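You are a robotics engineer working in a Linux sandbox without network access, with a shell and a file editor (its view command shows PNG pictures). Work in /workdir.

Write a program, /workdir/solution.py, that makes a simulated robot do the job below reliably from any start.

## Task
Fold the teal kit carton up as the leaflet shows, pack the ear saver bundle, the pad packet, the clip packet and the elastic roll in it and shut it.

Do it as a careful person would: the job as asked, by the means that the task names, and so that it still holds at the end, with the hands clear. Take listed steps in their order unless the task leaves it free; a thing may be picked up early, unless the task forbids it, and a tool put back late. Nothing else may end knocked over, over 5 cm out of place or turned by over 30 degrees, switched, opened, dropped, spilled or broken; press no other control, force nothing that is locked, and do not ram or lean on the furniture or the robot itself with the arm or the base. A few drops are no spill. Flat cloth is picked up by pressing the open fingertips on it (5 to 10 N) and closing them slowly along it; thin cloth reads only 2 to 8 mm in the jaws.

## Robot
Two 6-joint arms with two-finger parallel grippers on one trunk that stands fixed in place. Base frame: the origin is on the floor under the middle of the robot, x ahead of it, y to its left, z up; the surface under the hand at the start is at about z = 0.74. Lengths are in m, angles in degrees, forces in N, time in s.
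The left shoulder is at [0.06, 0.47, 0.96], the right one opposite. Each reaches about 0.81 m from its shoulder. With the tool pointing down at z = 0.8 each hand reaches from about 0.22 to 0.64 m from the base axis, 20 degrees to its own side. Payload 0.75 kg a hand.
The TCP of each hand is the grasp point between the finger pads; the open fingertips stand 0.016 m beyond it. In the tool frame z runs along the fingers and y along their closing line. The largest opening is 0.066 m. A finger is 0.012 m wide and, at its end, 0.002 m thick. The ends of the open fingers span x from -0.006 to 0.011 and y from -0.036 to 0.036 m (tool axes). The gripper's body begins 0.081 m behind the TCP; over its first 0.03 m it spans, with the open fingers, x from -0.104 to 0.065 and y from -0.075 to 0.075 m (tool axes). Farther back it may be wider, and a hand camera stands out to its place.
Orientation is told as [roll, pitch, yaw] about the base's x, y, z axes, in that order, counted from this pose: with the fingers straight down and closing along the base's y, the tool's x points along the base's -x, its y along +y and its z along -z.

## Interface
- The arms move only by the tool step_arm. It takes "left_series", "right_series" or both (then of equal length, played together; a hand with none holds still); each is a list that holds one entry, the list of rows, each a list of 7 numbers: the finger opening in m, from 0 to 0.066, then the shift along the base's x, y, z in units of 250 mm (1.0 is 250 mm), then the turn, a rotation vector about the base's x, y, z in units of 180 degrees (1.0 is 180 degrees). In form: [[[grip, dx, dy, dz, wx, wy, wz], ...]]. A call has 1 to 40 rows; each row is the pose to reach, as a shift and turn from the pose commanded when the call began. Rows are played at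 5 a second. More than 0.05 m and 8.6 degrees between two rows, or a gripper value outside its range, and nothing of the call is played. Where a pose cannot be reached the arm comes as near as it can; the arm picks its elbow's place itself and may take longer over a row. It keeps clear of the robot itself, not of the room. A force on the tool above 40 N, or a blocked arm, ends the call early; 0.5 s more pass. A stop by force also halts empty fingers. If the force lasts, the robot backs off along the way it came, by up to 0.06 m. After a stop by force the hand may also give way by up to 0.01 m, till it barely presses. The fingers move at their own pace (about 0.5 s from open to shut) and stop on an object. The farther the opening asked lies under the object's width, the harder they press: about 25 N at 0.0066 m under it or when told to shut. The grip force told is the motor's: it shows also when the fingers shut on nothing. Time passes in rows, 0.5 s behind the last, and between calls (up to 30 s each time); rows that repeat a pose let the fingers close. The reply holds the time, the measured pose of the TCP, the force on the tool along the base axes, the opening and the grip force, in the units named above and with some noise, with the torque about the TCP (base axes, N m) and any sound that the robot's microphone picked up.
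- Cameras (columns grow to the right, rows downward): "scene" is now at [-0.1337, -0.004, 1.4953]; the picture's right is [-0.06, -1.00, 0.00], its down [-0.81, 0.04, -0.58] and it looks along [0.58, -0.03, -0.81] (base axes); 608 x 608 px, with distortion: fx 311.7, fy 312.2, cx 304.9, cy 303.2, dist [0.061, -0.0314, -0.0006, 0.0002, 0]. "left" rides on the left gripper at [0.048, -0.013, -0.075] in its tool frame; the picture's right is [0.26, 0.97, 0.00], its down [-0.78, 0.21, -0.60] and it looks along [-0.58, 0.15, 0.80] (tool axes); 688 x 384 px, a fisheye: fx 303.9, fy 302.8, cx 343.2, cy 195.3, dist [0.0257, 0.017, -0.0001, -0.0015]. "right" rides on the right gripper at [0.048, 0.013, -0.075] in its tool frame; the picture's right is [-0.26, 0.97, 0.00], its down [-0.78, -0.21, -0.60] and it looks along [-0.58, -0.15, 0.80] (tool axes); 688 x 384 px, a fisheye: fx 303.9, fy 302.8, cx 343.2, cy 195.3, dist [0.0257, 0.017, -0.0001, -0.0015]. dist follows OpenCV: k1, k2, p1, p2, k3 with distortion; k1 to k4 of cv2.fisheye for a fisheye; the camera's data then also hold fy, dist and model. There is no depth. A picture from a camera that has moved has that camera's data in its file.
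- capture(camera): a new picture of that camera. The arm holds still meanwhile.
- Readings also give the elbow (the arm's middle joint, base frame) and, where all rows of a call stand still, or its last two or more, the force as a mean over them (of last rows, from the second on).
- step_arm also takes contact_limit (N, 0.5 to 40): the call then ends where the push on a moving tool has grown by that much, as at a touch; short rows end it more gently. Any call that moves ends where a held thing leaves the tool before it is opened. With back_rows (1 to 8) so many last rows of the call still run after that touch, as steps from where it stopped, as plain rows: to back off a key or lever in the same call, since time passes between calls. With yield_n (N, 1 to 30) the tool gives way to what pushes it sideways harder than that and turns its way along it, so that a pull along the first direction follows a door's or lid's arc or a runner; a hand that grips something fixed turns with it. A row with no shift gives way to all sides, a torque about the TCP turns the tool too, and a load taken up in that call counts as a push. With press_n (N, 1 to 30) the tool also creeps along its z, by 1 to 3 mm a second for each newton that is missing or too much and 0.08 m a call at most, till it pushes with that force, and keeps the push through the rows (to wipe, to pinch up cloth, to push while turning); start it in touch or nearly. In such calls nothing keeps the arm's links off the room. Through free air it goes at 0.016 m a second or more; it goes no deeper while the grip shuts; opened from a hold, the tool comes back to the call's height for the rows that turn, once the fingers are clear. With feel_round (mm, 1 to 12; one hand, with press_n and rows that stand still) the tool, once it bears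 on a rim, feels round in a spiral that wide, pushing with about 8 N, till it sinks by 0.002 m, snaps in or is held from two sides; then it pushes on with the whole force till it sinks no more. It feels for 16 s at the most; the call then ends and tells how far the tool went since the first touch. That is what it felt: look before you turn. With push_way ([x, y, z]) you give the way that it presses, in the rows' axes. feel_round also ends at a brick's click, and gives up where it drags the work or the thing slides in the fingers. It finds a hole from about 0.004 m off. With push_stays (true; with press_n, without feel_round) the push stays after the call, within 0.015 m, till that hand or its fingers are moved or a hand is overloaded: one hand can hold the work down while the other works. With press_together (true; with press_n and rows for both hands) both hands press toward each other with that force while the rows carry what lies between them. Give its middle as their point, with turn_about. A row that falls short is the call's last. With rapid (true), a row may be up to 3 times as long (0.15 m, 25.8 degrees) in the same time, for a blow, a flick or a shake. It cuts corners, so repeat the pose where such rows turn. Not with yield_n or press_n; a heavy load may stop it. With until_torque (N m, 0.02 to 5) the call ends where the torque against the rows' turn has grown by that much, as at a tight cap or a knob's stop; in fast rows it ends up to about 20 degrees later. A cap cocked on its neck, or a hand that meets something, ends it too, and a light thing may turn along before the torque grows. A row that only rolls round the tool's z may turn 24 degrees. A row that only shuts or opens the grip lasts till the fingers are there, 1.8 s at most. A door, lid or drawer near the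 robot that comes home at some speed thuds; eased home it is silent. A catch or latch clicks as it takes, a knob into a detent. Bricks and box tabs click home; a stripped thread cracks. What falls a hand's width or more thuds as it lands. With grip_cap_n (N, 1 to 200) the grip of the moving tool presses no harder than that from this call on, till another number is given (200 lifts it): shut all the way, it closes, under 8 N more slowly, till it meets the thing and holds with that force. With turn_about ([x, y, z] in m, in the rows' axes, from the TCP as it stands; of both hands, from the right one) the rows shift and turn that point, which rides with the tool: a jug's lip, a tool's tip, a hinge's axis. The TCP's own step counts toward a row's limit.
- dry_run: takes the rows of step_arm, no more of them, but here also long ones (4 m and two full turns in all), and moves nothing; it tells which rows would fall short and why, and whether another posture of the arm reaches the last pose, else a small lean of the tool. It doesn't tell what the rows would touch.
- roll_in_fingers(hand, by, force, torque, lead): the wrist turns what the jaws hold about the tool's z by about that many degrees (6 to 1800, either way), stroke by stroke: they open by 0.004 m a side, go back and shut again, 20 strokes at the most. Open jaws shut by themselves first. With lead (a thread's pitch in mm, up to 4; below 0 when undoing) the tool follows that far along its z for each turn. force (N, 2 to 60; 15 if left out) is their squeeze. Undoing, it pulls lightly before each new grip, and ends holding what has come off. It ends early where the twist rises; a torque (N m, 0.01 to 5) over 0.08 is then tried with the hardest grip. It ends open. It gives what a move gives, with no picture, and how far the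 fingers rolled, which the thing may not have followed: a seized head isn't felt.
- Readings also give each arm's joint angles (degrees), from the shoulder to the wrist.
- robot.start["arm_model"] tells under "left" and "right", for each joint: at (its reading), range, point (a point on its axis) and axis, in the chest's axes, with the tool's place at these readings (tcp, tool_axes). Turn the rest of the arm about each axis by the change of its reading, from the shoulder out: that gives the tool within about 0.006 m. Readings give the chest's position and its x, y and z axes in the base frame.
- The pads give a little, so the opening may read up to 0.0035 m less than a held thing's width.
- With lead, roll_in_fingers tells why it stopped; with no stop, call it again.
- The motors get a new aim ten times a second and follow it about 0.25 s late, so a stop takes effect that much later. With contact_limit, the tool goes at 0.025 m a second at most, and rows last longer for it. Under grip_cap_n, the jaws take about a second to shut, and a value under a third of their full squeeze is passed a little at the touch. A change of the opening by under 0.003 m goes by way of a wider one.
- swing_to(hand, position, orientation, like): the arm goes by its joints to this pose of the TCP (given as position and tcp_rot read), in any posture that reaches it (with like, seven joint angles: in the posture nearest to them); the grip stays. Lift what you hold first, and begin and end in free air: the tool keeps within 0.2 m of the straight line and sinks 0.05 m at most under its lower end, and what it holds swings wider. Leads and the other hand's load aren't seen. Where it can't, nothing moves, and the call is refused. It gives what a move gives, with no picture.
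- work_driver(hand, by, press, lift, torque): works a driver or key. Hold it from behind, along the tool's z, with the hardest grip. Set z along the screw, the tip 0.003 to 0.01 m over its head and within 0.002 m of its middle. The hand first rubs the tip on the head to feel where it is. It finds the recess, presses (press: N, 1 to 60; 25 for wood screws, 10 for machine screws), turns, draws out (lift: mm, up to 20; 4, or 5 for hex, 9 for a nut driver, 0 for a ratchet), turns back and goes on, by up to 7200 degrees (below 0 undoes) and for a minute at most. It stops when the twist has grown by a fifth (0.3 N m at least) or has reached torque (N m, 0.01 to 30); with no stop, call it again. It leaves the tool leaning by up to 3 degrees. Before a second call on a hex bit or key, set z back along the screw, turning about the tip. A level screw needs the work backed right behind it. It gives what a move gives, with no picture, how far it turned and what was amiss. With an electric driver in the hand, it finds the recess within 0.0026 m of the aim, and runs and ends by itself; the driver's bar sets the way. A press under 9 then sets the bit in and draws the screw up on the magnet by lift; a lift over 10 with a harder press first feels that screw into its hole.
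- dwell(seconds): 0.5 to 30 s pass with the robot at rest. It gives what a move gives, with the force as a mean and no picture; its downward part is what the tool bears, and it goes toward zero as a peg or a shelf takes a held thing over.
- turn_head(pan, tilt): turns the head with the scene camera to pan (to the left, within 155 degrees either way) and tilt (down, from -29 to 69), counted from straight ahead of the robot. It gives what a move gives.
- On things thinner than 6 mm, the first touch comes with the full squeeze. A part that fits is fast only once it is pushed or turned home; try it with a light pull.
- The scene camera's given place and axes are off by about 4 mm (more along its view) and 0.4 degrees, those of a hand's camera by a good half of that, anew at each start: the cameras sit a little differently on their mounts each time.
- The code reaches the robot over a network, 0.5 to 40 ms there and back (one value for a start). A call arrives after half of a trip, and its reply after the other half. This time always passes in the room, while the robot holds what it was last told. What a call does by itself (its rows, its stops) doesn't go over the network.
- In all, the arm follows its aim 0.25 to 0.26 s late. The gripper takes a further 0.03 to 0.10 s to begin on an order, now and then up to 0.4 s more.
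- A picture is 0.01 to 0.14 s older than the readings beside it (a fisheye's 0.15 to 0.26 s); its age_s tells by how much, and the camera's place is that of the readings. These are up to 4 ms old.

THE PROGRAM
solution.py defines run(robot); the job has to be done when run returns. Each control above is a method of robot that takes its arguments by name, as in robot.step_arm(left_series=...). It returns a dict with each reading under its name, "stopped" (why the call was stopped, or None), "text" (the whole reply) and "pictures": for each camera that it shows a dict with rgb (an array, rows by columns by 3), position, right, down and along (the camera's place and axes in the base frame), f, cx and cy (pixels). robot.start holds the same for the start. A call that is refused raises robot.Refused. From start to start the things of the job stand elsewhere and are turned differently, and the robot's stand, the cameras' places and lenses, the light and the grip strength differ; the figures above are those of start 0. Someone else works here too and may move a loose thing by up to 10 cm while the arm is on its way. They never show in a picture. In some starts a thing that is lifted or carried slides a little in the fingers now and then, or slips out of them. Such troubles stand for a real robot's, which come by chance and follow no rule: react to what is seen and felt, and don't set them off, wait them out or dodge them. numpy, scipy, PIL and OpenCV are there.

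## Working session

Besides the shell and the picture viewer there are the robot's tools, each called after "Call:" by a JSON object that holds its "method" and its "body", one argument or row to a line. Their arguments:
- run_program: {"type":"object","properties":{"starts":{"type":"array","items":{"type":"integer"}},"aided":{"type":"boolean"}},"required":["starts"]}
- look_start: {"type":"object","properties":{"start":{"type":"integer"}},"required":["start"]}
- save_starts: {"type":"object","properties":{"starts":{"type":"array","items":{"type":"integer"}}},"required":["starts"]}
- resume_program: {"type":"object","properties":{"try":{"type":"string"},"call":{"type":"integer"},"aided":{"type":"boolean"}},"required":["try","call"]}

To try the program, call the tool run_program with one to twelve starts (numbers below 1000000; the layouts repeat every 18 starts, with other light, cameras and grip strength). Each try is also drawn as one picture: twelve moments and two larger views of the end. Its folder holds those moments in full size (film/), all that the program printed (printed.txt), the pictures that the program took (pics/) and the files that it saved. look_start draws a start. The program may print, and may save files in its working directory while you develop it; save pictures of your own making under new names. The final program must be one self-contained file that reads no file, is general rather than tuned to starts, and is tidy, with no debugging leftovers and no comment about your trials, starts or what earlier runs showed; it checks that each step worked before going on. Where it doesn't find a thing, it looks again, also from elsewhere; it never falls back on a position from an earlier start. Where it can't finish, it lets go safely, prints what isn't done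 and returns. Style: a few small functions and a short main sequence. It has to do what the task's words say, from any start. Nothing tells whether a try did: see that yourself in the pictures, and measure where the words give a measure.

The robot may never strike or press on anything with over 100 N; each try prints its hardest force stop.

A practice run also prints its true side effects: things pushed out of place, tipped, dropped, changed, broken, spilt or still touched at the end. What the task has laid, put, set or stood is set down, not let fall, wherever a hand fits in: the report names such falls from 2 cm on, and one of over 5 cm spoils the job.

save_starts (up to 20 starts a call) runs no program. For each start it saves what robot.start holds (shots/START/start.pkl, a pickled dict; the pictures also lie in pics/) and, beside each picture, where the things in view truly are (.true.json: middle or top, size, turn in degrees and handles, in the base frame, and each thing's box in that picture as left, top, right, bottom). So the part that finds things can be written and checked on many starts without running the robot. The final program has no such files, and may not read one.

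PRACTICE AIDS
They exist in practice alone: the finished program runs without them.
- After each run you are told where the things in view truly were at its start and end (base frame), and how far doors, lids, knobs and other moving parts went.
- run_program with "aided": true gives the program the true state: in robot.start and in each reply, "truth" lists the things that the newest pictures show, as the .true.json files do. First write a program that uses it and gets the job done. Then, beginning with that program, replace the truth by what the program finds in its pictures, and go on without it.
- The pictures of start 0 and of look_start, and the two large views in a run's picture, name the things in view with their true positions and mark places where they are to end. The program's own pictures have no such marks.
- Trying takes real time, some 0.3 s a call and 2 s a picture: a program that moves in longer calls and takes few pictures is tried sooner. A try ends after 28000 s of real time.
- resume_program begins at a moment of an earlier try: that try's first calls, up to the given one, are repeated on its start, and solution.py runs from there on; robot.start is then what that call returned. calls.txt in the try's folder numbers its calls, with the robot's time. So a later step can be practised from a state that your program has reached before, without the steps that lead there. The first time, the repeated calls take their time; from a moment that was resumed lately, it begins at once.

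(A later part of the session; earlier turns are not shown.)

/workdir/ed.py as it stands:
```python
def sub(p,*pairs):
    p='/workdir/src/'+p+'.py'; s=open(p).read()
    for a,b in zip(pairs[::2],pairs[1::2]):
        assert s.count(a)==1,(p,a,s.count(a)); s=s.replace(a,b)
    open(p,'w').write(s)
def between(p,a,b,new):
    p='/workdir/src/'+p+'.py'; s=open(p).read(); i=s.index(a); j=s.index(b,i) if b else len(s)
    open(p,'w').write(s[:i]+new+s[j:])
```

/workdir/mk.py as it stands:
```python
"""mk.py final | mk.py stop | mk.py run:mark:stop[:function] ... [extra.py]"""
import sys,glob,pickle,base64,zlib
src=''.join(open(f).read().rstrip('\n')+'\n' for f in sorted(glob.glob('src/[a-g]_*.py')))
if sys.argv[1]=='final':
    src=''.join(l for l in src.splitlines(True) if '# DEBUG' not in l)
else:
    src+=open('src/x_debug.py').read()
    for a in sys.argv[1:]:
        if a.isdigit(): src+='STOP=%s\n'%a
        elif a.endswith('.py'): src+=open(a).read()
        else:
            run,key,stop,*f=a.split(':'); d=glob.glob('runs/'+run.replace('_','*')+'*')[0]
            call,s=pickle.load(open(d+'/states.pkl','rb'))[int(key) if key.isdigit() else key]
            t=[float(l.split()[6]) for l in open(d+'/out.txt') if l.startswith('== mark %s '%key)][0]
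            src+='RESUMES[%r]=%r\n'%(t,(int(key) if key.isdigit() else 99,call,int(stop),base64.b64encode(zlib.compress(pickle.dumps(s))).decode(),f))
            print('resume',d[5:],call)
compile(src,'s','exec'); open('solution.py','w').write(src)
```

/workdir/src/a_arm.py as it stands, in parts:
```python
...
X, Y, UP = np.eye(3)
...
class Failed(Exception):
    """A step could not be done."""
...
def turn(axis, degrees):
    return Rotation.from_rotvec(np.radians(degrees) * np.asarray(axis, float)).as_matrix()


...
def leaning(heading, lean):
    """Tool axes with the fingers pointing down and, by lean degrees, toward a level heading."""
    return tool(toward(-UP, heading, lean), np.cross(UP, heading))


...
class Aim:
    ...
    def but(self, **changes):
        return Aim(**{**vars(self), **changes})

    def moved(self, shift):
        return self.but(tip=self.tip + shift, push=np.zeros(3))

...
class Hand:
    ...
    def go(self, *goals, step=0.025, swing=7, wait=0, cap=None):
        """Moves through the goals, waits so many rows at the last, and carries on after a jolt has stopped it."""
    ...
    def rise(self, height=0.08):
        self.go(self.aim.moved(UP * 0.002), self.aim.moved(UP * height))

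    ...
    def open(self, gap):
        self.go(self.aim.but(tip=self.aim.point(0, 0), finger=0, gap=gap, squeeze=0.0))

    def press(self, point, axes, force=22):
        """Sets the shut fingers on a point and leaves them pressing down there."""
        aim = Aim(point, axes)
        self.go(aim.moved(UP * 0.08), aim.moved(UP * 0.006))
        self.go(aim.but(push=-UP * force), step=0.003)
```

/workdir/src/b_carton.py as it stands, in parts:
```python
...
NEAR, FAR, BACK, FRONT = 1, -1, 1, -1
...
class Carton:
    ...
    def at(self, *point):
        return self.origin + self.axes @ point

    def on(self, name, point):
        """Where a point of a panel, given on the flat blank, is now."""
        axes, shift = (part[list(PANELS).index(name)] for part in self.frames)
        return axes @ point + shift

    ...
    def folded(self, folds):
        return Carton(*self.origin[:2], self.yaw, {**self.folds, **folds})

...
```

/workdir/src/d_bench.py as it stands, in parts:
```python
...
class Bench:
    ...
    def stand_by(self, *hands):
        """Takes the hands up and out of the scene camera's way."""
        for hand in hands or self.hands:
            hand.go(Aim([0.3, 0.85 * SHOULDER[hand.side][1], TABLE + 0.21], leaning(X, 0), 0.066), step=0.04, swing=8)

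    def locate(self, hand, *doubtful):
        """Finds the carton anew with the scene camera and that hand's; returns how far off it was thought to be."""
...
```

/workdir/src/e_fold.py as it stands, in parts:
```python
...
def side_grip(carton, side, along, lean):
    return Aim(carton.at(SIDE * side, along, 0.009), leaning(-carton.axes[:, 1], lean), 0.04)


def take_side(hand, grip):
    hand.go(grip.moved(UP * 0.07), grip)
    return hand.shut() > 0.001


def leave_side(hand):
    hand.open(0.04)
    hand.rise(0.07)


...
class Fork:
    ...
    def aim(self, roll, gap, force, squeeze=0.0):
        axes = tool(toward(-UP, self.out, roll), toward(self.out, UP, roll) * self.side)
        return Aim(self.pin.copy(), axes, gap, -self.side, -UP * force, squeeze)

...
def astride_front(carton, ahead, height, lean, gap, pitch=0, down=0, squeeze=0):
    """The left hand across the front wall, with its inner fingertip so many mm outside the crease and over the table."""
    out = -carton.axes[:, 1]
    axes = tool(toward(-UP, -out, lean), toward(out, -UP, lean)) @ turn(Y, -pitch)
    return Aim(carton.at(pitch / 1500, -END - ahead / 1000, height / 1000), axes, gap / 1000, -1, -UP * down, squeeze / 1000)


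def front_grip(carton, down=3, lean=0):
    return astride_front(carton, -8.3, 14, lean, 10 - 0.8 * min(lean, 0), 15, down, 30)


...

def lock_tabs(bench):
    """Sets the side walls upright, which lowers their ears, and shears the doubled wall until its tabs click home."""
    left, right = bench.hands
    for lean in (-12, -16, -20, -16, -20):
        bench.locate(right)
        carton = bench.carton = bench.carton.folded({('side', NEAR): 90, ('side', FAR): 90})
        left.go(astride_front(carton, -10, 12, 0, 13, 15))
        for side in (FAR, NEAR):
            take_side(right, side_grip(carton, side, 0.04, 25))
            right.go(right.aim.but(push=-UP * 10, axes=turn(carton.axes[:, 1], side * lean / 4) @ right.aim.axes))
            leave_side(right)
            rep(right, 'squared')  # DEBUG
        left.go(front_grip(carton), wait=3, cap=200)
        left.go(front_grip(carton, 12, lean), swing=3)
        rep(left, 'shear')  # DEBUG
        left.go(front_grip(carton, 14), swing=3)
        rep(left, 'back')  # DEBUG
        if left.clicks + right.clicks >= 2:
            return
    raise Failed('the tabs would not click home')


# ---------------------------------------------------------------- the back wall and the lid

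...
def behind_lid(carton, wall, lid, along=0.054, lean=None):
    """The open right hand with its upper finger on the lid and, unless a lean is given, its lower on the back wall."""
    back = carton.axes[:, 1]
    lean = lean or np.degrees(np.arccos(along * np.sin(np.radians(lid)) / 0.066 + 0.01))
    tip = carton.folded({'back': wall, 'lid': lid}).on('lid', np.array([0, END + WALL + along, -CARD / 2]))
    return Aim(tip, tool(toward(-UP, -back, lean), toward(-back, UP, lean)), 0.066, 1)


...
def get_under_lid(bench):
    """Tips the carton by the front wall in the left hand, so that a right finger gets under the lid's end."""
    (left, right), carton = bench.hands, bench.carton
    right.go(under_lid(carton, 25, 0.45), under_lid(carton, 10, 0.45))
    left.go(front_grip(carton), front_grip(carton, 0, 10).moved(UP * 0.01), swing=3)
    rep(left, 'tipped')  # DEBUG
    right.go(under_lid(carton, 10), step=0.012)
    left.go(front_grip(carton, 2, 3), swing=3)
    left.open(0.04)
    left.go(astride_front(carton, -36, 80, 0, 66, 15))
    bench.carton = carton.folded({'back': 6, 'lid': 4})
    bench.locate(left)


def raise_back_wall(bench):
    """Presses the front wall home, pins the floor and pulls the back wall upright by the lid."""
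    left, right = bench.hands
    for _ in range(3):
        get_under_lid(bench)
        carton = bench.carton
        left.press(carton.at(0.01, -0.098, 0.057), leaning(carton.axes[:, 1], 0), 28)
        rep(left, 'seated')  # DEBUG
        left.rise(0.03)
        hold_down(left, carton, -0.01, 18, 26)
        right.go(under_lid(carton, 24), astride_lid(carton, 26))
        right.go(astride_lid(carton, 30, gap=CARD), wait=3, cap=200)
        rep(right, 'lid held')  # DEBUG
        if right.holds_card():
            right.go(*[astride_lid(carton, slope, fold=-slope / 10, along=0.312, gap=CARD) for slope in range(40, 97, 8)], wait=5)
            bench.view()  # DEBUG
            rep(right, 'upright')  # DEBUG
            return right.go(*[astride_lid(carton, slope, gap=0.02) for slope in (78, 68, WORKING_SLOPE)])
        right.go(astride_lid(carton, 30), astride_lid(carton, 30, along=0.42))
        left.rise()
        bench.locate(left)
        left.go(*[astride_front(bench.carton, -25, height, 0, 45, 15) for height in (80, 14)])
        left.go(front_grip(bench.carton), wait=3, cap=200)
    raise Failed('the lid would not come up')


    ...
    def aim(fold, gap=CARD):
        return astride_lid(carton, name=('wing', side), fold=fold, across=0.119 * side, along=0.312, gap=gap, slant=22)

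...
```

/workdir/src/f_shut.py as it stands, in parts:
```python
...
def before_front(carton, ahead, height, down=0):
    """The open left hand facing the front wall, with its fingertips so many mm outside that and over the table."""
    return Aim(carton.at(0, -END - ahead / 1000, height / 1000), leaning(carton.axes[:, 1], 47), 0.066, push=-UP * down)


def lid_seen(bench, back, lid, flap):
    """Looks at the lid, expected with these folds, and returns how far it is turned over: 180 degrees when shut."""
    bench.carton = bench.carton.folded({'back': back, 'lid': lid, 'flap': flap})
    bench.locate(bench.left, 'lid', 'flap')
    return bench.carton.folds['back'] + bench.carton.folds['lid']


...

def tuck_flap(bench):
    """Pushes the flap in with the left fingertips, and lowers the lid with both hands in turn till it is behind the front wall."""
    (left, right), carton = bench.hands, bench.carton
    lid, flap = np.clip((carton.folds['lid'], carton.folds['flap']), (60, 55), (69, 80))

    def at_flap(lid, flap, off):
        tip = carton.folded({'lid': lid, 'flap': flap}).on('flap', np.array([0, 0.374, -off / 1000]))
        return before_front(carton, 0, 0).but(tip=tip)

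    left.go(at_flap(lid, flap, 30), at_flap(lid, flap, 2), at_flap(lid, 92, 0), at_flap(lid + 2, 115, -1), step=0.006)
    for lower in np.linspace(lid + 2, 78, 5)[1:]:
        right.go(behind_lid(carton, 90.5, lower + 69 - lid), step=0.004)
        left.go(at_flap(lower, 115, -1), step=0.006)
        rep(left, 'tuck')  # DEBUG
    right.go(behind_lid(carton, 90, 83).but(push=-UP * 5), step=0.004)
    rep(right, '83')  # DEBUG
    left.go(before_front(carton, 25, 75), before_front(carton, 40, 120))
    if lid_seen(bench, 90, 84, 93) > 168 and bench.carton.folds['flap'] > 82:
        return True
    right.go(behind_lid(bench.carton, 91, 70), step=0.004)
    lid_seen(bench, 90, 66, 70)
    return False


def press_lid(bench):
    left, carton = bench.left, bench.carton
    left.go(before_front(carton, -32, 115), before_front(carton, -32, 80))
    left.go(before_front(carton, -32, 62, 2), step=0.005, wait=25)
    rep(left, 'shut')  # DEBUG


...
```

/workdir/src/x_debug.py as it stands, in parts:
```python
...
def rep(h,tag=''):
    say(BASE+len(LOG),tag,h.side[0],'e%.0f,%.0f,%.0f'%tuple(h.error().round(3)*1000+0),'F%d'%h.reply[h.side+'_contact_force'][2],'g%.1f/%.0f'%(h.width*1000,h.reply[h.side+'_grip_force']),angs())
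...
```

```bash
cd /workdir && for d in runs/10[8]_* runs/11[123]_*; do echo -n "${d:5:3} ${d: -3} "; sed -n '/== mark 10/,$p' $d/out.txt | head -11 | awk '{for(i=3;i<=NF;i++){ if($i~/^l=/) l=$i; if($i~/^lf=/) f=$i; if($i~/^bw=/) b=$i}} $2=="tuck"{n++; if(n==4) printf "t4 %s %s %s %s | ",$4,b,l,f} $2=="83"{printf "83 %s %s %s %s %s | ",$4,$5,b,l,f; s=1} $2=="see"&&s==1{printf "%s %s",l,f; s=2}'; echo; done
```

```text
108 108 t4 e1,2,0 bw=86 l=74 lf=99 | 
108 109 
108 110 t4 e2,1,2 bw=86 l=75 lf=109 | 
108 111 t4 e1,3,0 bw=86 l=72 lf=104 | 
108 112 t4 e2,2,0 bw=86 l=73 lf=108 | 
108 113 t4 e3,1,1 bw=86 l=73 lf=108 | 
108 115 t4 e0,3,-1 bw=86 l=74 lf=103 | 
108 116 t4 e1,2,1 bw=86 l=74 lf=104 | 
108 119 t4 e1,3,-1 bw=89 l=68 lf=116 | 
108 120 t4 e2,1,1 bw=86 l=74 lf=103 | 
108 122 t4 e2,2,0 bw=86 l=73 lf=113 | 
108 123 
111 109 
111 112 t4 e1,3,-1 bw=86 l=77 lf=112 | 83 e3,0,4 F6 bw=86 l=82 lf=118 | l=81(82) lf=94(92)
111 113 t4 e1,2,0 bw=87 l=78 lf=111 | 83 e1,0,1 F1 bw=87 l=84 lf=117 | l=84(84) lf=93(92)
111 119 t4 e1,3,-2 bw=87 l=76 lf=114 | 83 e2,-1,1 F3 bw=87 l=83 lf=123 | l=85(84) lf=93(92)
111 120 t4 e1,2,-1 bw=87 l=77 lf=116 | 83 e3,0,4 F6 bw=87 l=82 lf=128 | l=86(83) lf=95(92)
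111 123 t4 e1,2,-2 bw=90 l=72 lf=108 | 83 e3,0,8 F8 bw=90 l=72 lf=108 | l=77(75) lf=69(70)
112 318 
112 319 t4 e1,3,-1 bw=87 l=74 lf=115 | 83 e4,-1,4 F4 bw=87 l=82 lf=121 | l=84(83) lf=91(92)
112 320 t4 e1,3,-1 bw=87 l=75 lf=117 | 83 e5,-2,2 F3 bw=87 l=82 lf=122 | l=83(82) lf=93(92)
112 321 t4 e1,1,-1 bw=90 l=73 lf=117 | 83 e4,-2,2 F4 bw=87 l=83 lf=125 | l=85(84) lf=93(92)
112 322 
112 323 t4 e2,2,-1 bw=89 l=74 lf=118 | 83 e3,-1,1 F3 bw=87 l=82 lf=124 | l=83(82) lf=91(92)
112 324 t4 e1,3,-2 bw=90 l=75 lf=118 | 83 e3,-1,4 F6 bw=88 l=80 lf=124 | l=83(81) lf=94(94)
112 325 t4 e0,3,-1 bw=90 l=74 lf=116 | 83 e3,-3,2 F4 bw=87 l=82 lf=112 | l=82(82) lf=92(92)
112 326 t4 e1,1,-1 bw=88 l=78 lf=115 | 83 e2,0,4 F6 bw=88 l=83 lf=125 | l=84(83) lf=93(92)
112 327 t4 e1,1,-1 bw=90 l=72 lf=117 | 83 e3,-1,2 F5 bw=88 l=81 lf=123 | l=82(81) lf=93(92)
112 328 t4 e1,2,-2 bw=90 l=74 lf=116 | 83 e4,0,4 F2 bw=90 l=79 lf=121 | l=79(80) lf=95(94)
112 329 t4 e2,3,-2 bw=90 l=74 lf=116 | 83 e4,-1,2 F4 bw=87 l=83 lf=125 | l=84(84) lf=93(92)
113 330 t4 e0,3,-2 bw=90 l=74 lf=116 | 83 e4,-1,2 F3 bw=88 l=82 lf=121 | l=84(82) lf=95(92)
113 331 t4 e3,1,-2 bw=90 l=76 lf=111 | 83 e3,-1,0 F4 bw=87 l=85 lf=119 | l=87(86) lf=92(91)
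113 332 t4 e2,3,-1 bw=89 l=78 lf=114 | 83 e2,-1,3 F5 bw=87 l=84 lf=121 | l=86(84) lf=92(92)
113 333 t4 e1,2,-2 bw=88 l=76 lf=115 | 83 e5,-1,3 F4 bw=88 l=82 lf=122 | l=82(83) lf=93(92)
113 334 t4 e1,4,-1 bw=90 l=74 lf=111 | 83 e4,-1,2 F5 bw=87 l=83 lf=116 | l=85(83) lf=94(92)
113 335 t4 e2,2,-3 bw=90 l=77 lf=113 | 83 e2,-2,3 F4 bw=87 l=80 lf=110 | l=80(80) lf=90(89)
113 336 t4 e1,3,-1 bw=87 l=78 lf=114 | 83 e3,0,4 F5 bw=87 l=83 lf=122 | l=85(83) lf=92(92)
113 337 t4 e-1,3,-2 bw=87 l=77 lf=116 | 83 e3,0,4 F7 bw=87 l=82 lf=125 | l=85(83) lf=93(92)
113 338 t4 e2,2,-2 bw=87 l=77 lf=117 | 83 e3,0,3 F5 bw=87 l=82 lf=125 | l=84(83) lf=91(92)
113 340 
113 341 t4 e1,0,-1 bw=88 l=76 lf=118 | 83 e2,-2,2 F4 bw=87 l=80 lf=115 | l=80(80) lf=89(89)
113 344 t4 e2,2,-1 bw=90 l=76 lf=113 | 83 e4,0,5 F4 bw=90 l=78 lf=113 | l=80(80) lf=90(89)
```

```bash
cd /workdir && cat pv.py | head -20; python3 pv.py 113_335 434 435 447 448
```

```text
"""pv.py run call... : montage of captured pictures (scene cropped)"""
import pickle,sys,glob,cv2,numpy as np
d=glob.glob('runs/'+sys.argv[1].replace('_','*')+'*')[0]
s,L=pickle.load(open(d+'/log.pkl','rb')); R=[]; base=0
for a in sys.argv[2:]:
    if a[0]=='b': base=int(a[1:]); continue
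    n,k,r=L[int(a)-1-base]; im=np.array(r['pictures'][k['camera']]['rgb'])[:,:,::-1].astype('uint8')
    if k['camera']=='scene': im=cv2.resize(im[220:388,150:450],(688,384),interpolation=cv2.INTER_CUBIC)
    im=im.copy(); cv2.putText(im,a,(5,20),0,.7,(0,0,255),2); R.append(im)
R+=[R[0]*0]*(len(R)%2); cv2.imwrite('pics/a.png',np.vstack([np.hstack(R[i:i+2]) for i in range(0,len(R),2)]))
```

View /workdir/pics/a.png

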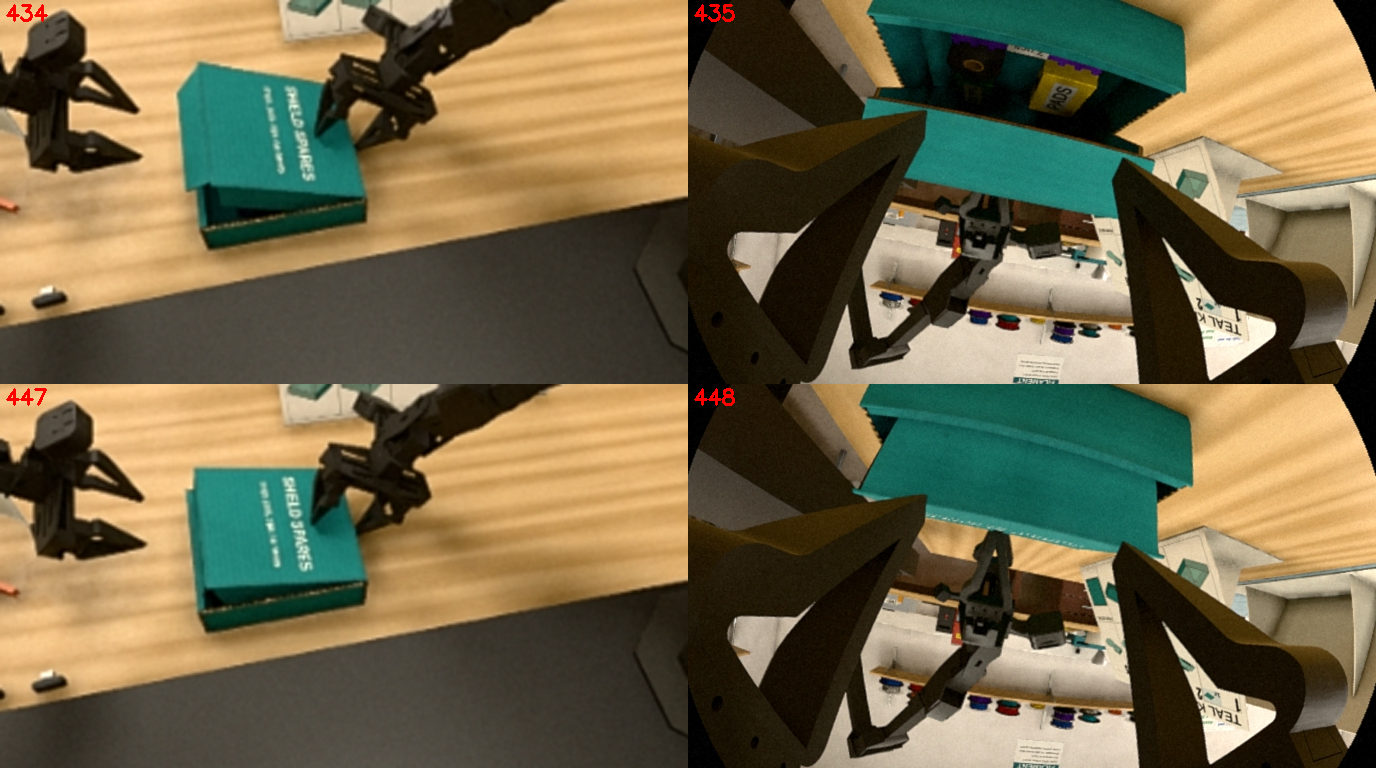

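```bash
cd /workdir && for d in runs/11[123]_*; do echo -n "${d: -3} "; sed -n '/== mark 5/,/== mark 7/p' $d/out.txt | awk '{for(i=3;i<=NF;i++){ if($i~/^wt=/&&$2!="see") w=substr($i,4); if($i~/^iw=/&&$2!="see") n=substr($i,4)}} $2=="pinch"||$2=="shear"||$2=="back"{printf "%s %s %s %s %s/%s | ",substr($2,1,2),$4,$5,$6,w,n} $2=="squared"{printf "sq%s ",w} $1=="SOUND"{printf "*%d ", gsub(/click/,"")} $1=="STOP"{printf "S "}' | cut -c1-260; echo; done
```

```text
109 S S pi e3,-4,11 F2 g11.0/33 68/110 | *2 sq80 sq80 sh e0,-2,-1 F6 g11.2/33 80/100 | ba e-1,3,-1 F9 g8.4/33 80/100 | 

112 pi e-1,-2,9 F4 g11.2/29 70/108 | sq75 sq75 *2 sh e-1,-2,-2 F6 g11.6/34 80/100 | ba e-2,4,-3 F11 g8.3/33 80/100 | 

113 pi e3,-1,10 F2 g10.8/33 69/109 | sq76 sq76 *2 sh e-2,-2,-2 F5 g11.6/33 80/100 | ba e-3,3,-3 F9 g8.4/33 80/100 | 

119 pi e8,0,13 F2 g14.4/13 76/94 | sq75 sq75 *2 sh e3,-5,7 F10 g11.2/21 80/101 | ba e2,0,8 F17 g8.6/21 80/101 | 

120 pi e0,-2,10 F1 g11.2/26 70/107 | sq71 sq71 *2 sh e-1,-2,0 F4 g11.2/33 80/101 | ba e-2,3,-2 F11 g8.4/26 80/101 | 

123 pi e-1,-2,10 F2 g11.2/28 70/108 | sq75 sq75 *2 sh e-1,-1,0 F6 g11.2/33 80/100 | ba e-2,3,-2 F9 g8.1/33 80/100 | 

318 
319 pi e0,0,8 F2 g10.9/31 69/109 | sq74 sq74 *2 sh e-1,-1,-2 F4 g11.8/33 80/100 | ba e-2,3,-2 F8 g8.3/33 80/100 | 

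320 pi e2,0,7 F2 g11.2/22 70/108 | sq70 sq70 *2 sh e-2,-1,-3 F6 g12.0/25 80/101 | ba e-3,2,-2 F9 g8.4/25 80/101 | 

321 pi e0,-1,8 F2 g11.2/30 70/108 | sq70 sq70 *2 sh e-1,-1,-3 F4 g11.9/30 80/101 | ba e-1,3,-2 F8 g8.3/30 80/101 | 

322 
323 pi e2,1,8 F4 g10.8/29 70/109 | sq77 sq77 *2 sh e0,-2,-1 F6 g11.6/33 80/101 | ba e-2,3,-1 F10 g8.2/33 80/101 | 

324 pi e-1,-2,8 F2 g11.3/26 70/108 | sq72 sq72 *2 sh e1,-4,3 F6 g10.9/33 80/101 | ba e1,1,3 F16 g8.4/25 80/101 | 

325 pi e8,0,10 F2 g11.4/21 70/107 | sq72 sq72 sh e0,-1,-1 F4 g11.8/21 76/104 | ba e-1,3,0 F9 g8.5/19 76/104 | sq76 sq76 sh e-2,1,-4 F3 g15.0/21 79/102 | ba e-3,6,-6 F10 g8.4/20 79/102 | sq79 sq79 *2 sh e-1,1,-4 F4 g18.0/21 79/101 | ba e-3,5,-5 F7 g8.4/21 79/101 | 

326 pi e6,-2,12 F4 g12.6/24 71/102 | sq73 sq74 sh e-1,-1,-2 F3 g11.9/24 78/102 | ba e-2,3,-1 F9 g8.3/24 78/102 | sq78 sq78 *2 sh e-2,0,-3 F3 g14.6/24 80/102 | ba e-4,6,-6 F4 g8.3/25 80/102 | 

327 S S pi e6,-3,16 F4 g10.7/33 69/109 | sq77 sq77 *2 sh e-1,-2,-1 F5 g11.6/33 80/100 | ba e-2,2,-1 F10 g8.3/33 80/100 | 

328 S S pi e0,-3,9 F2 g12.7/20 71/103 | sq71 sq71 *2 sh e-1,-1,-3 F4 g12.2/26 80/101 | ba e-2,3,-3 F11 g8.4/26 80/101 | 

329 pi e-1,-1,8 F4 g10.8/31 68/110 | *2 sq80 sq80 sh e-1,-1,-2 F4 g11.9/31 80/100 | ba e-2,3,-2 F11 g8.3/32 80/100 | 

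330 pi e-2,-2,8 F1 g11.2/31 69/109 | sq70 sq70 *2 sh e0,-2,-2 F5 g11.4/33 80/100 | ba e-2,3,-2 F11 g8.3/33 80/100 | 

331 pi e0,-1,8 F2 g11.1/32 69/109 | sq76 sq76 *2 sh e-1,-2,-1 F6 g11.6/34 80/101 | ba e-1,3,-1 F9 g8.3/33 80/101 | 

332 pi e-2,-3,8 F1 g10.9/30 69/109 | sq70 sq71 *2 sh e-1,0,-2 F4 g11.7/32 80/101 | ba e-2,4,-3 F8 g8.6/21 80/101 | 

333 pi e6,-1,12 F4 g11.2/25 70/108 | sq73 sq73 *2 sh e-1,0,-3 F5 g12.1/25 80/100 | ba e-2,4,-3 F8 g8.4/24 80/100 | 

334 pi e0,-1,10 F1 g11.2/29 70/108 | sq72 sq72 *2 sh e2,-4,3 F8 g11.2/33 80/100 | ba e1,0,4 F12 g8.2/33 80/100 | 

335 S S pi e6,0,11 F3 g10.7/32 68/110 | *2 sq80 sq80 sh e0,-2,-1 F6 g11.3/33 80/100 | ba e-2,2,0 F12 g8.4/33 80/100 | 

336 pi e3,1,11 F7 g10.8/30 70/108 | sq70 sq70 *2 sh e0,-2,1 F9 g11.4/33 80/100 | ba e-1,2,2 F12 g8.4/33 80/100 | 

337 pi e1,-1,10 F3 g11.2/23 70/108 | sq70 sq70 *2 sh e-1,-1,-2 F5 g11.8/32 80/101 | ba e-2,3,-1 F8 g8.3/33 80/101 | 

338 pi e5,-1,10 F0 g10.5/33 69/110 | *2 sq80 sq80 sh e-1,-1,-1 F5 g11.9/33 80/100 | ba e-2,3,-2 F11 g8.2/33 80/100 | 

340 pi e3,-2,9 F0 g11.3/25 69/108 | S sq71 sq71 sh e-3,0,-4 F2 g12.0/25 75/105 | ba e-4,4,-4 F10 g8.4/19 75/105 | sq75 sq75 sh e-2,-1,-5 F2 g14.7/25 78/102 | ba e-3,5,-5 F8 g8.4/25 77/104 | sq77 sq77 sh e-2,-2,-4 F4 g17.2/24 79/102 | ba e-3,4,-4 F11 g8.4/25 76/105

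341 pi e-1,-1,8 F3 g10.9/34 69/109 | sq78 sq78 *2 sh e-1,-1,-2 F4 g12.1/33 81/100 | ba e-2,3,-1 F13 g8.1/34 81/100 | 

344 pi e-1,-1,8 F4 g11.0/31 69/109 | sq74 sq76 *2 sh e-1,-2,-1 F5 g11.4/33 80/100 | ba e-3,4,-2 F9 g8.1/33 80/100 | 
```

```bash
cd /workdir && python3 pv.py 113_340 252 271 286 287
```

```text
(no output)
```

View /workdir/pics/a.png

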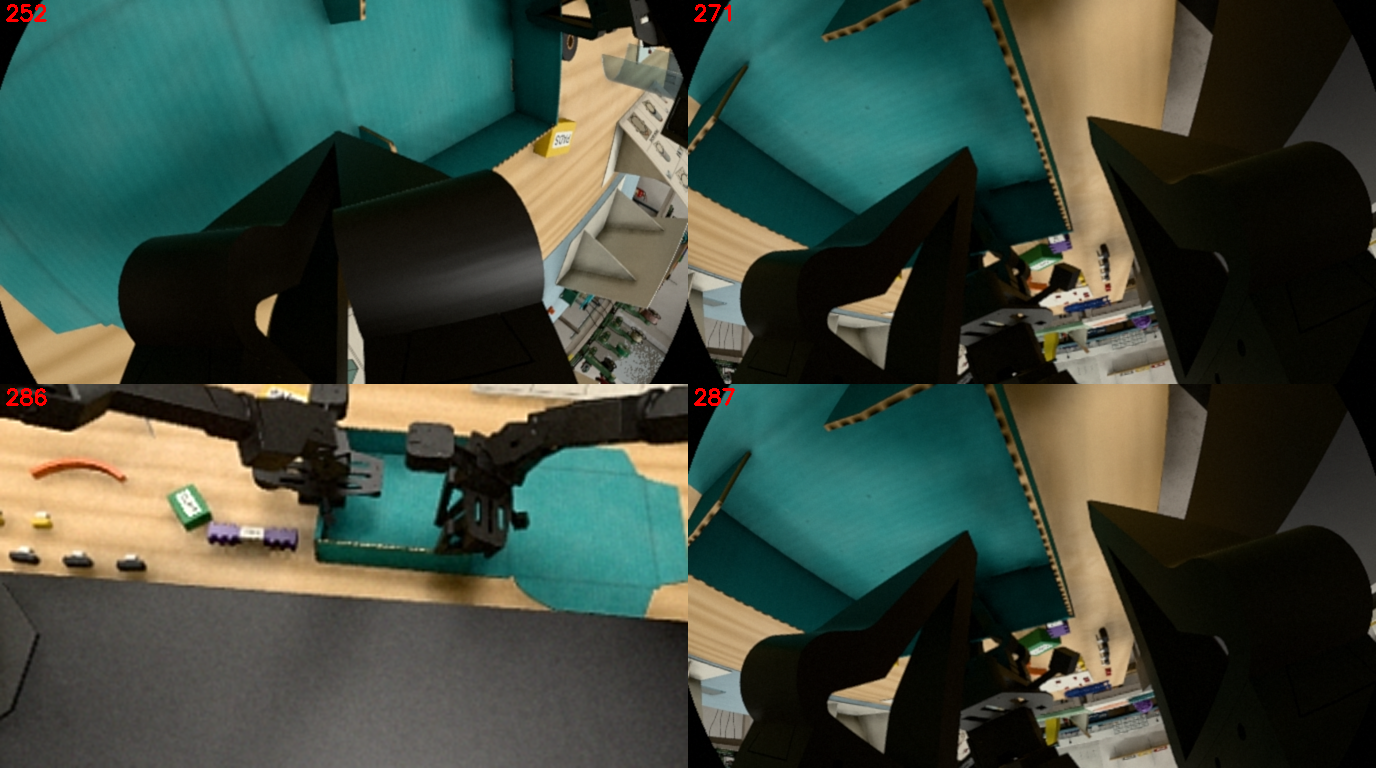

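```bash
cd /workdir && cat > t.py <<'E'
from ed import *
between('e_fold','def lock_tabs','# ---------------------------------------------------------------- the back wall','''def leave_front(bench):
    bench.left.open(0.04)
    bench.left.go(astride_front(bench.carton, -36, 80, 0, 66, 15))
    bench.locate(bench.left)


def seat_front(hand, carton):
    hand.press(carton.at(0.01, -0.098, 0.057), leaning(carton.axes[:, 1], 0), 28)
    rep(hand, 'seated')  # DEBUG
    hand.rise(0.03)


def take_front(hand, carton):
    hand.go(*[astride_front(carton, -25, height, 0, 45, 15) for height in (80, 14)])
    hand.go(front_grip(carton), wait=3, cap=200)


def shear_front(bench, lean):
    """Sets the side walls upright, which lowers their ears, and shears the doubled wall so that its inner half sinks."""
    left, right = bench.hands
    bench.locate(right)
    carton = bench.carton = bench.carton.folded({('side', NEAR): 90, ('side', FAR): 90})
    left.go(astride_front(carton, -10, 12, 0, 13, 15))
    for side in (FAR, NEAR):
        take_side(right, side_grip(carton, side, 0.04, 25))
        right.go(right.aim.but(push=-UP * 10, axes=turn(carton.axes[:, 1], side * lean / 4) @ right.aim.axes))
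        leave_side(right)
        rep(right, 'squared')  # DEBUG
    left.go(front_grip(carton), wait=3, cap=200)
    left.go(front_grip(carton, -lean + 2, lean), swing=3)
    rep(left, 'shear')  # DEBUG
    left.go(front_grip(carton, 14), swing=3)
    rep(left, 'back')  # DEBUG


def lock_tabs(bench):
    """Works the inner wall down until both its tabs are heard to click home."""
    def locked():
        return sum(hand.clicks for hand in bench.hands) >= 2

    for attempt, lean in enumerate((-13, -16, -20, -16)):
        shear_front(bench, lean)
        if attempt and not locked():
            bench.stand_by(bench.right)
            leave_front(bench)
            seat_front(bench.left, bench.carton)
            take_front(bench.left, bench.carton)
        if locked():
            return
    raise Failed('the tabs would not click home')


''')
sub('e_fold',"""    left.open(0.04)
    left.go(astride_front(carton, -36, 80, 0, 66, 15))
    bench.carton = carton.folded({'back': 6, 'lid': 4})
    bench.locate(left)
""","""    bench.carton = carton.folded({'back': 6, 'lid': 4})
    leave_front(bench)
""","""        left.press(carton.at(0.01, -0.098, 0.057), leaning(carton.axes[:, 1], 0), 28)
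        rep(left, 'seated')  # DEBUG
        left.rise(0.03)
""","""        seat_front(left, carton)
""","""        left.go(*[astride_front(bench.carton, -25, height, 0, 45, 15) for height in (80, 14)])
        left.go(front_grip(bench.carton), wait=3, cap=200)
""","""        take_front(left, bench.carton)
""","front_grip(carton, -lean + 2, lean)","front_grip(carton, 2 - lean, lean)")
between('f_shut','def tuck_flap','def press_lid','''def tuck_flap(bench):
    """Pushes the flap in with the left fingertips, and lowers the lid with both hands in turn till it is behind the front wall."""
    (left, right), carton = bench.hands, bench.carton
    lid, flap = np.clip((carton.folds['lid'], carton.folds['flap']), (60, 55), (76, 85))

    def at_flap(lid, flap, off):
        tip = carton.folded({'lid': lid, 'flap': flap}).on('flap', np.array([0, 0.374, -off / 1000]))
        return before_front(carton, 0, 0).but(tip=tip)

    left.go(at_flap(lid, flap, 30), at_flap(lid, flap, 2), at_flap(lid, 92, 0), at_flap(lid + 2, 115, -1), step=0.006)
    for lower in np.linspace(lid + 2, 78, 5)[1:]:
        right.go(behind_lid(carton, 90.5, lower + max(0, 69 - lid)), step=0.004)
        left.go(at_flap(lower, 115, -1), step=0.006)
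        rep(left, 'tuck')  # DEBUG
    right.go(behind_lid(carton, 90, 89).but(push=-UP * 7), step=0.004)
    rep(right, '83')  # DEBUG
    left.go(left.aim.moved(-carton.axes[:, 1] * 0.014), step=0.002)
    rep(left, 'eased')  # DEBUG
    left.go(before_front(carton, 25, 75), before_front(carton, 40, 120))
    if lid_seen(bench, 89, 86, 92) > 170.5 and bench.carton.folds['flap'] > 82:
        return True
    right.go(behind_lid(bench.carton, 90, 70), step=0.004)
    lid_seen(bench, 89, 68, 70)
    return False


''')
E
python3 t.py; python3 mk.py 99; for d in runs/11[23]_*; do echo -n "${d: -3} "; sed -n '/== mark 10/,$p' $d/out.txt | grep -A2 ' shut l' | head -3 | sed 's/ [rl][fb]e=[0-9()]*//g; s/ wt=[0-9()]*//; s/ iw=[0-9()]*//' | cut -d' ' -f2- | tr '\n' '|' | cut -c1-200; echo; done
```

```text
318 
319 shut l e-1,0,-2 F0 g65.8/0 l=94 lf=86 |free l e-1,1,-2 F-2 g65.8/0 |see 377,-17/177.7 err 2,-1/0.7 l=93(94) lf=64(86)|

320 shut l e1,2,-3 F-2 g65.9/0 l=93 lf=86 |free l e1,0,2 F-1 g65.9/0 |see 370,-16/179.3 err -3,-1/-0.7 l=91(93) lf=90(86)|

321 shut l e0,1,-1 F1 g65.7/0 l=93 lf=86 |free l e0,-1,-1 F-1 g65.7/0 |see 370,-15/178.7 err -0,0/-0.3 l=91(93) lf=90(86)|

322 
323 shut l e0,1,-2 F0 g65.9/0 l=94 lf=86 |free l e1,-1,-1 F-4 g65.9/0 |see 371,-25/179.6 err 8,-5/-0.4 l=92(94) lf=90(86)|

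324 shut l e0,2,-2 F0 g65.9/0 l=93 lf=87 |free l e0,0,-1 F-3 g65.9/0 |see 376,-9/178.3 err -4,1/-0.7 l=93(93) lf=90(87)|

325 shut l e0,1,-2 F0 g65.8/0 l=93 lf=86 |free l e0,0,-1 F-2 g65.8/0 |see 361,-10/177.6 err -1,0/-0.4 l=92(93) lf=90(86)|

326 shut l e1,1,-1 F0 g66.0/0 l=93 lf=87 |free l e2,0,-1 F-3 g66.0/0 |see 374,-4/179.2 err 8,1/0.2 l=92(93) lf=90(86)|

327 shut l e-1,1,-2 F-1 g66.0/0 l=93 lf=87 |free l e0,-1,-2 F-3 g66.0/0 |see 368,-22/178.3 err -1,2/0.3 l=91(93) lf=90(87)|

328 shut l e0,1,-2 F-1 g65.6/0 l=93 bw=88 lf=87 |free l e-1,0,-1 F-2 g65.6/0 |see 374,-16/179.6 err -6,-1/-0.4 l=90(93) lf=90(87)|

329 shut l e0,1,-2 F-1 g65.9/0 l=93 lf=87 |free l e0,0,-2 F-1 g65.9/0 |see 377,-17/177.9 err 3,7/0.9 l=92(93) lf=90(87)|

330 shut l e0,1,-2 F-1 g65.8/0 l=93 lf=86 |free l e1,0,0 F-1 g65.8/0 |see 376,-12/179.2 err 2,-4/-0.8 l=92(93) lf=90(86)|

331 shut l e-1,0,-2 F-1 g65.8/0 l=93 lf=87 |free l e1,-1,1 F-2 g65.8/0 |see 379,-13/178.6 err 1,3/0.6 l=93(93) lf=90(86)|

332 shut l e-1,1,-2 F0 g65.9/0 l=94 lf=86 |free l e0,0,-1 F-3 g65.9/0 |see 371,-13/179.2 err 3,-3/0.2 l=92(94) lf=90(86)|

333 shut l e-1,2,-4 F-2 g66.0/0 l=94 lf=86 |free l e1,-1,-1 F-1 g66.0/0 |see 374,-17/178.4 err 4,1/-0.6 l=91(94) lf=90(86)|

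334 shut l e-1,0,-1 F-2 g65.6/0 l=93 lf=87 |free l e-2,1,0 F-1 g65.6/0 |see 382,-14/181.0 err -0,1/-0.0 l=92(93) lf=90(86)|

335 shut l e8,-15,37 F24 g66.1/0 lf=89 |free l e0,0,0 F-2 g66.1/0 |see 376,1/178.4 err -2,-6/-0.6 l=80(81) lf=90(89)|

336 shut l e0,0,-2 F0 g65.7/0 l=93 lf=86 |free l e1,-1,-1 F-2 g65.7/0 |see 376,-26/180.4 err -1,-2/0.4 l=93(94) lf=90(86)|

337 shut l e0,1,-1 F-2 g66.0/0 l=93 lf=86 |free l e2,-1,-1 F-3 g66.0/0 |see 376,-18/179.4 err 2,0/0.4 l=93(93) lf=90(86)|

338 shut l e0,1,-2 F0 g66.0/0 l=93 lf=86 |free l e1,-1,0 F-1 g66.0/0 |see 369,-14/179.4 err 0,-2/-0.6 l=91(93) lf=90(86)|

340 
341 
344 shut l e0,1,-2 F-2 g65.8/0 l=94 lf=86 |free l e1,0,-1 F-1 g65.8/0 |see 389,12/178.5 err 8,-3/-0.5 l=91(94) lf=90(86)|
```

Call:
{"method": "run_program", "body": {
  "starts": [335,340,341,344,325,328,345,347,351,353,357,358],
  "aided": true
}}

```text
start 335: the program ran to its end; ended at 887 s after 447 calls; force stops 0; side effects: none; picture: runs/114_start335/film.png
truly, at the start (base frame, m): teal kit carton middle [0.391, -0.295, 0.741], turned -172.0 degrees; ear saver bundle middle [0.412, 0.113, 0.75], turned 125.0 degrees; teal kit carton inside top [0.391, -0.297, 0.743], turned -172.0 degrees; pad packet middle [0.528, 0.105, 0.751], turned -135.0 degrees; clip packet middle [0.264, 0.209, 0.751], turned -22.0 degrees; elastic roll middle [0.288, 0.068, 0.75], turned -68.0 degrees; teal kit carton front wall middle [0.373, -0.168, 0.741], turned to -0.0 degrees (shut 90.0, open 0.0); teal kit carton wall top middle [0.369, -0.139, 0.741], turned to -0.0 degrees (shut 90.0, open 0.0); teal kit carton inner wall middle [0.365, -0.11, 0.741], turned to 0.0 degrees (shut 90.0, open 0.0); wide pad middle [0.245, 0.28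, 0.749], turned -85.0 degrees; teal kit carton left front ear middle [0.495, -0.153, 0.741], turned to -0.0 degrees (shut 90.0, open 0.0); teal kit carton right front ear middle [0.252, -0.186, 0.741], turned to -0.0 degrees (shut 90.0, open 0.0); shield visor middle [0.499, 0.39, 0.82], turned -93.0 degrees; teal kit carton left side middle [0.513, -0.279, 0.741], turned to 0.0 degrees (shut 90.0, open 0.0); teal kit carton right side middle [0.269, -0.312, 0.741], turned to 0.0 degrees (shut 90.0, open 0.0); chin guard middle [0.391, 0.39, 0.747], turned -88.0 degrees
truly, at the end (base frame, m): teal kit carton middle [0.376, -0.006, 0.741], turned -179.0 degrees; teal kit carton inside top [0.376, -0.008, 0.743], turned -179.0 degrees; temple pad middle [0.3, 0.415, 0.749], turned -86.0 degrees; wide pad middle [0.245, 0.42, 0.749], turned -94.0 degrees; temple pad middle [0.3, 0.48, 0.749], turned -93.0 degrees; wide pad middle [0.245, 0.35, 0.749], turned -88.0 degrees; chin guard middle [0.391, 0.39, 0.747], turned -88.0 degrees; wide pad middle [0.245, 0.49, 0.749], turned -87.0 degrees; wide pad middle [0.245, 0.28, 0.749], turned -85.0 degrees; shield visor middle [0.499, 0.39, 0.82], turned -93.0 degrees; teal kit carton back wall middle [0.378, -0.109, 0.768], turned to 87.7 degrees (shut 90.0, open 0.0); teal kit carton wall top middle [0.374, 0.092, 0.794], turned to 92.4 degrees (shut 90.0, open 0.0); teal kit carton front wall middle [0.374, 0.096, 0.768], turned to 89.5 degrees (shut 90.0, open 0.0); teal kit carton inner wall middle [0.374, 0.089, 0.768], turned to 86.9 degrees (shut 90.0, open 0.0); teal kit carton lid flap middle [0.374, 0.084, 0.77], turned to 86.8 degrees (shut 90.0, open 0.0); leaflet middle [0.694, -0.273, 0.873], turned -92.0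 degrees
truly, parts that move: teal kit carton front wall turns from 90 (shut) to 0 (open) degrees: -0 at the start, -0.2 to 90.5 on the way, 89.5 at the end; teal kit carton wall top turns from 90 (shut) to 0 (open) degrees: -0 at the start, -0.1 to 92.7 on the way, 92.4 at the end; teal kit carton inner wall turns from 90 (shut) to 0 (open) degrees: 0 at the start, 0 to 109.9 on the way, 86.9 at the end; teal kit carton left front ear turns from 90 (shut) to 0 (open) degrees: -0 at the start, -17.4 to 154.4 on the way, 89.6 at the end; teal kit carton right front ear turns from 90 (shut) to 0 (open) degrees: -0 at the start, -32.5 to 154.2 on the way, 89.6 at the end; teal kit carton left side turns from 90 (shut) to 0 (open) degrees: 0 at the start, -0.1 to 144.1 on the way, 91.1 at the end; teal kit carton right side turns from 90 (shut) to 0 (open) degrees: 0 at the start, -0.1 to 149.4 on the way, 91.1 at the end; teal kit carton right back ear turns from 90 (shut) to 0 (open) degrees: 0 at the start, -33 to 172 on the way, 89.5 at the end

start 340: the program ran to its end; ended at 910 s after 471 calls; force stops 2, the hardest at 40 N; side effects: none; picture: runs/114_start340/film.png
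truly, at the start (base frame, m): teal kit carton middle [0.319, -0.16, 0.741], turned 172.0 degrees; ear saver bundle middle [0.297, 0.149, 0.75], turned -81.0 degrees; teal kit carton inside top [0.319, -0.162, 0.743], turned 172.0 degrees; pad packet middle [0.541, 0.161, 0.751], turned -109.0 degrees; clip packet middle [0.338, 0.27, 0.751], turned -143.0 degrees; elastic roll middle [0.408, 0.134, 0.75], turned -61.0 degrees; teal kit carton front wall middle [0.338, -0.033, 0.741], turned to -0.0 degrees (shut 90.0, open 0.0); teal kit carton wall top middle [0.342, -0.003, 0.741], turned to -0.0 degrees (shut 90.0, open 0.0); teal kit carton inner wall middle [0.346, 0.026, 0.741], turned to 0.0 degrees (shut 90.0, open 0.0); teal kit carton left front ear middle [0.459, -0.052, 0.741], turned to -0.0 degrees (shut 90.0, open 0.0); teal kit carton right front ear middle [0.216, -0.016, 0.741], turned to -0.0 degrees (shut 90.0, open 0.0); teal kit carton left side middle [0.441, -0.178, 0.741], turned to 0.0 degrees (shut 90.0, open 0.0); teal kit carton right side middle [0.197, -0.142, 0.741], turned to 0.0 degrees (shut 90.0, open 0.0); teal kit carton back wall middle [0.3, -0.287, 0.741], turned to -0.0 degrees (shut 90.0, open 0.0); teal kit carton left back ear middle [0.422, -0.304, 0.741], turned to 0.0 degrees (shut 90.0, open 0.0); teal kit carton right back ear middle [0.179, -0.268, 0.741], turned to 0.0 degrees (shut 90.0, open 0.0)
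truly, at the end (base frame, m): teal kit carton middle [0.386, -0.011, 0.741], turned 175.0 degrees; teal kit carton inside top [0.386, -0.013, 0.743], turned 175.0 degrees; wide pad middle [0.245, 0.4, 0.749], turned -88.0 degrees; temple pad middle [0.3, 0.465, 0.749], turned -86.0 degrees; wide pad middle [0.245, 0.33, 0.749], turned -85.0 degrees; chin guard middle [0.391, 0.44, 0.747], turned -88.0 degrees; wide pad middle [0.245, 0.47, 0.749], turned -94.0 degrees; shield visor middle [0.499, 0.44, 0.82], turned -93.0 degrees; temple pad middle [0.3, 0.53, 0.749], turned -93.0 degrees; wide pad middle [0.245, 0.54, 0.749], turned -87.0 degrees; teal kit carton wall top middle [0.394, 0.087, 0.794], turned to 92.0 degrees (shut 90.0, open 0.0); teal kit carton back wall middle [0.378, -0.113, 0.768], turned to 87.7 degrees (shut 90.0, open 0.0); teal kit carton front wall middle [0.394, 0.091, 0.768], turned to 89.5 degrees (shut 90.0, open 0.0); teal kit carton inner wall middle [0.394, 0.084, 0.768], turned to 87.2 degrees (shut 90.0, open 0.0); teal kit carton lid flap middle [0.393, 0.079, 0.77], turned to 86.7 degrees (shut 90.0, open 0.0); leaflet middle [0.682, -0.335, 0.873], turned -92.0 degrees
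truly, parts that move: teal kit carton front wall turns from 90 (shut) to 0 (open) degrees: -0 at the start, -0 to 90.5 on the way, 89.5 at the end; teal kit carton wall top turns from 90 (shut) to 0 (open) degrees: -0 at the start, -0.1 to 98.1 on the way, 92 at the end; teal kit carton inner wall turns from 90 (shut) to 0 (open) degrees: 0 at the start, -0.1 to 108.3 on the way, 87.2 at the end; teal kit carton left front ear turns from 90 (shut) to 0 (open) degrees: -0 at the start, -15.8 to 151.7 on the way, 89.5 at the end; teal kit carton right front ear turns from 90 (shut) to 0 (open) degrees: -0 at the start, -28.4 to 151.6 on the way, 89.6 at the end; teal kit carton left side turns from 90 (shut) to 0 (open) degrees: 0 at the start, -0.1 to 143.4 on the way, 90.6 at the end; teal kit carton right side turns from 90 (shut) to 0 (open) degrees: 0 at the start, 0 to 148.4 on the way, 91.1 at the end; teal kit carton back wall turns from 90 (shut) to 0 (open) degrees: -0 at the start, -0.8 to 90.5 on the way, 87.7 at the end

start 341: the program ran to its end; ended at 888 s after 457 calls; force stops 3, the hardest at 40 N; side effects: none; picture: runs/114_start341/film.png
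truly, at the start (base frame, m): teal kit carton middle [0.311, -0.159, 0.741], turned 170.0 degrees; ear saver bundle middle [0.248, 0.143, 0.75], turned -76.0 degrees; teal kit carton inside top [0.311, -0.161, 0.743], turned 170.0 degrees; pad packet middle [0.297, 0.274, 0.751], turned -135.0 degrees; clip packet middle [0.352, 0.132, 0.751], turned -80.0 degrees; elastic roll middle [0.443, 0.167, 0.75], turned -6.0 degrees; teal kit carton front wall middle [0.333, -0.033, 0.741], turned to -0.0 degrees (shut 90.0, open 0.0); teal kit carton wall top middle [0.339, -0.004, 0.741], turned to -0.0 degrees (shut 90.0, open 0.0); teal kit carton inner wall middle [0.344, 0.025, 0.741], turned to -0.0 degrees (shut 90.0, open 0.0); teal kit carton left front ear middle [0.454, -0.055, 0.741], turned to -0.0 degrees (shut 90.0, open 0.0); teal kit carton left side middle [0.433, -0.181, 0.741], turned to 0.0 degrees (shut 90.0, open 0.0); teal kit carton right front ear middle [0.212, -0.013, 0.741], turned to -0.0 degrees (shut 90.0, open 0.0); teal kit carton right side middle [0.19, -0.138, 0.741], turned to -0.0 degrees (shut 90.0, open 0.0); teal kit carton back wall middle [0.289, -0.286, 0.741], turned to -0.0 degrees (shut 90.0, open 0.0); teal kit carton left back ear middle [0.411, -0.306, 0.741], turned to 0.0 degrees (shut 90.0, open 0.0); teal kit carton right back ear middle [0.168, -0.264, 0.741], turned to 0.0 degrees (shut 90.0, open 0.0)
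truly, at the end (base frame, m): teal kit carton middle [0.361, -0.01, 0.741], turned 179.0 degrees; teal kit carton inside top [0.361, -0.011, 0.743], turned 179.0 degrees; wide pad middle [0.245, 0.38, 0.749], turned -85.0 degrees; wide pad middle [0.245, 0.45, 0.749], turned -88.0 degrees; temple pad middle [0.3, 0.515, 0.749], turned -86.0 degrees; wide pad middle [0.245, 0.52, 0.749], turned -94.0 degrees; chin guard middle [0.391, 0.49, 0.747], turned -88.0 degrees; shield visor middle [0.499, 0.491, 0.82], turned -93.0 degrees; temple pad middle [0.3, 0.58, 0.749], turned -93.0 degrees; wide pad middle [0.245, 0.59, 0.749], turned -87.0 degrees; teal kit carton back wall middle [0.359, -0.112, 0.768], turned to 87.9 degrees (shut 90.0, open 0.0); teal kit carton wall top middle [0.363, 0.089, 0.794], turned to 92.5 degrees (shut 90.0, open 0.0); teal kit carton front wall middle [0.363, 0.092, 0.768], turned to 89.5 degrees (shut 90.0, open 0.0); teal kit carton inner wall middle [0.363, 0.085, 0.768], turned to 86.8 degrees (shut 90.0, open 0.0); teal kit carton lid middle [0.361, -0.017, 0.791], turned to 94.0 degrees (shut 90.0, open 0.0); teal kit carton right lid wing middle [0.271, -0.012, 0.77], turned to 94.0 degrees (shut 90.0, open 0.0)
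truly, parts that move: teal kit carton front wall turns from 90 (shut) to 0 (open) degrees: -0 at the start, -0 to 90.5 on the way, 89.5 at the end; teal kit carton wall top turns from 90 (shut) to 0 (open) degrees: -0 at the start, -0.1 to 96.1 on the way, 92.5 at the end; teal kit carton inner wall turns from 90 (shut) to 0 (open) degrees: -0 at the start, -0.1 to 110.2 on the way, 86.8 at the end; teal kit carton left front ear turns from 90 (shut) to 0 (open) degrees: -0 at the start, -22 to 158.3 on the way, 89.6 at the end; teal kit carton left side turns from 90 (shut) to 0 (open) degrees: 0 at the start, -0.3 to 145.9 on the way, 89.5 at the end; teal kit carton right front ear turns from 90 (shut) to 0 (open) degrees: -0 at the start, -33.7 to 152.3 on the way, 89.6 at the end; teal kit carton right side turns from 90 (shut) to 0 (open) degrees: -0 at the start, -0.1 to 149.7 on the way, 90.7 at the end; teal kit carton back wall turns from 90 (shut) to 0 (open) degrees: -0 at the start, -2.5 to 90.5 on the way, 87.9 at the end

start 344: the program ran to its end; ended at 906 s after 463 calls; force stops 1, the hardest at 40 N; side effects: none; picture: runs/114_start344/film.png
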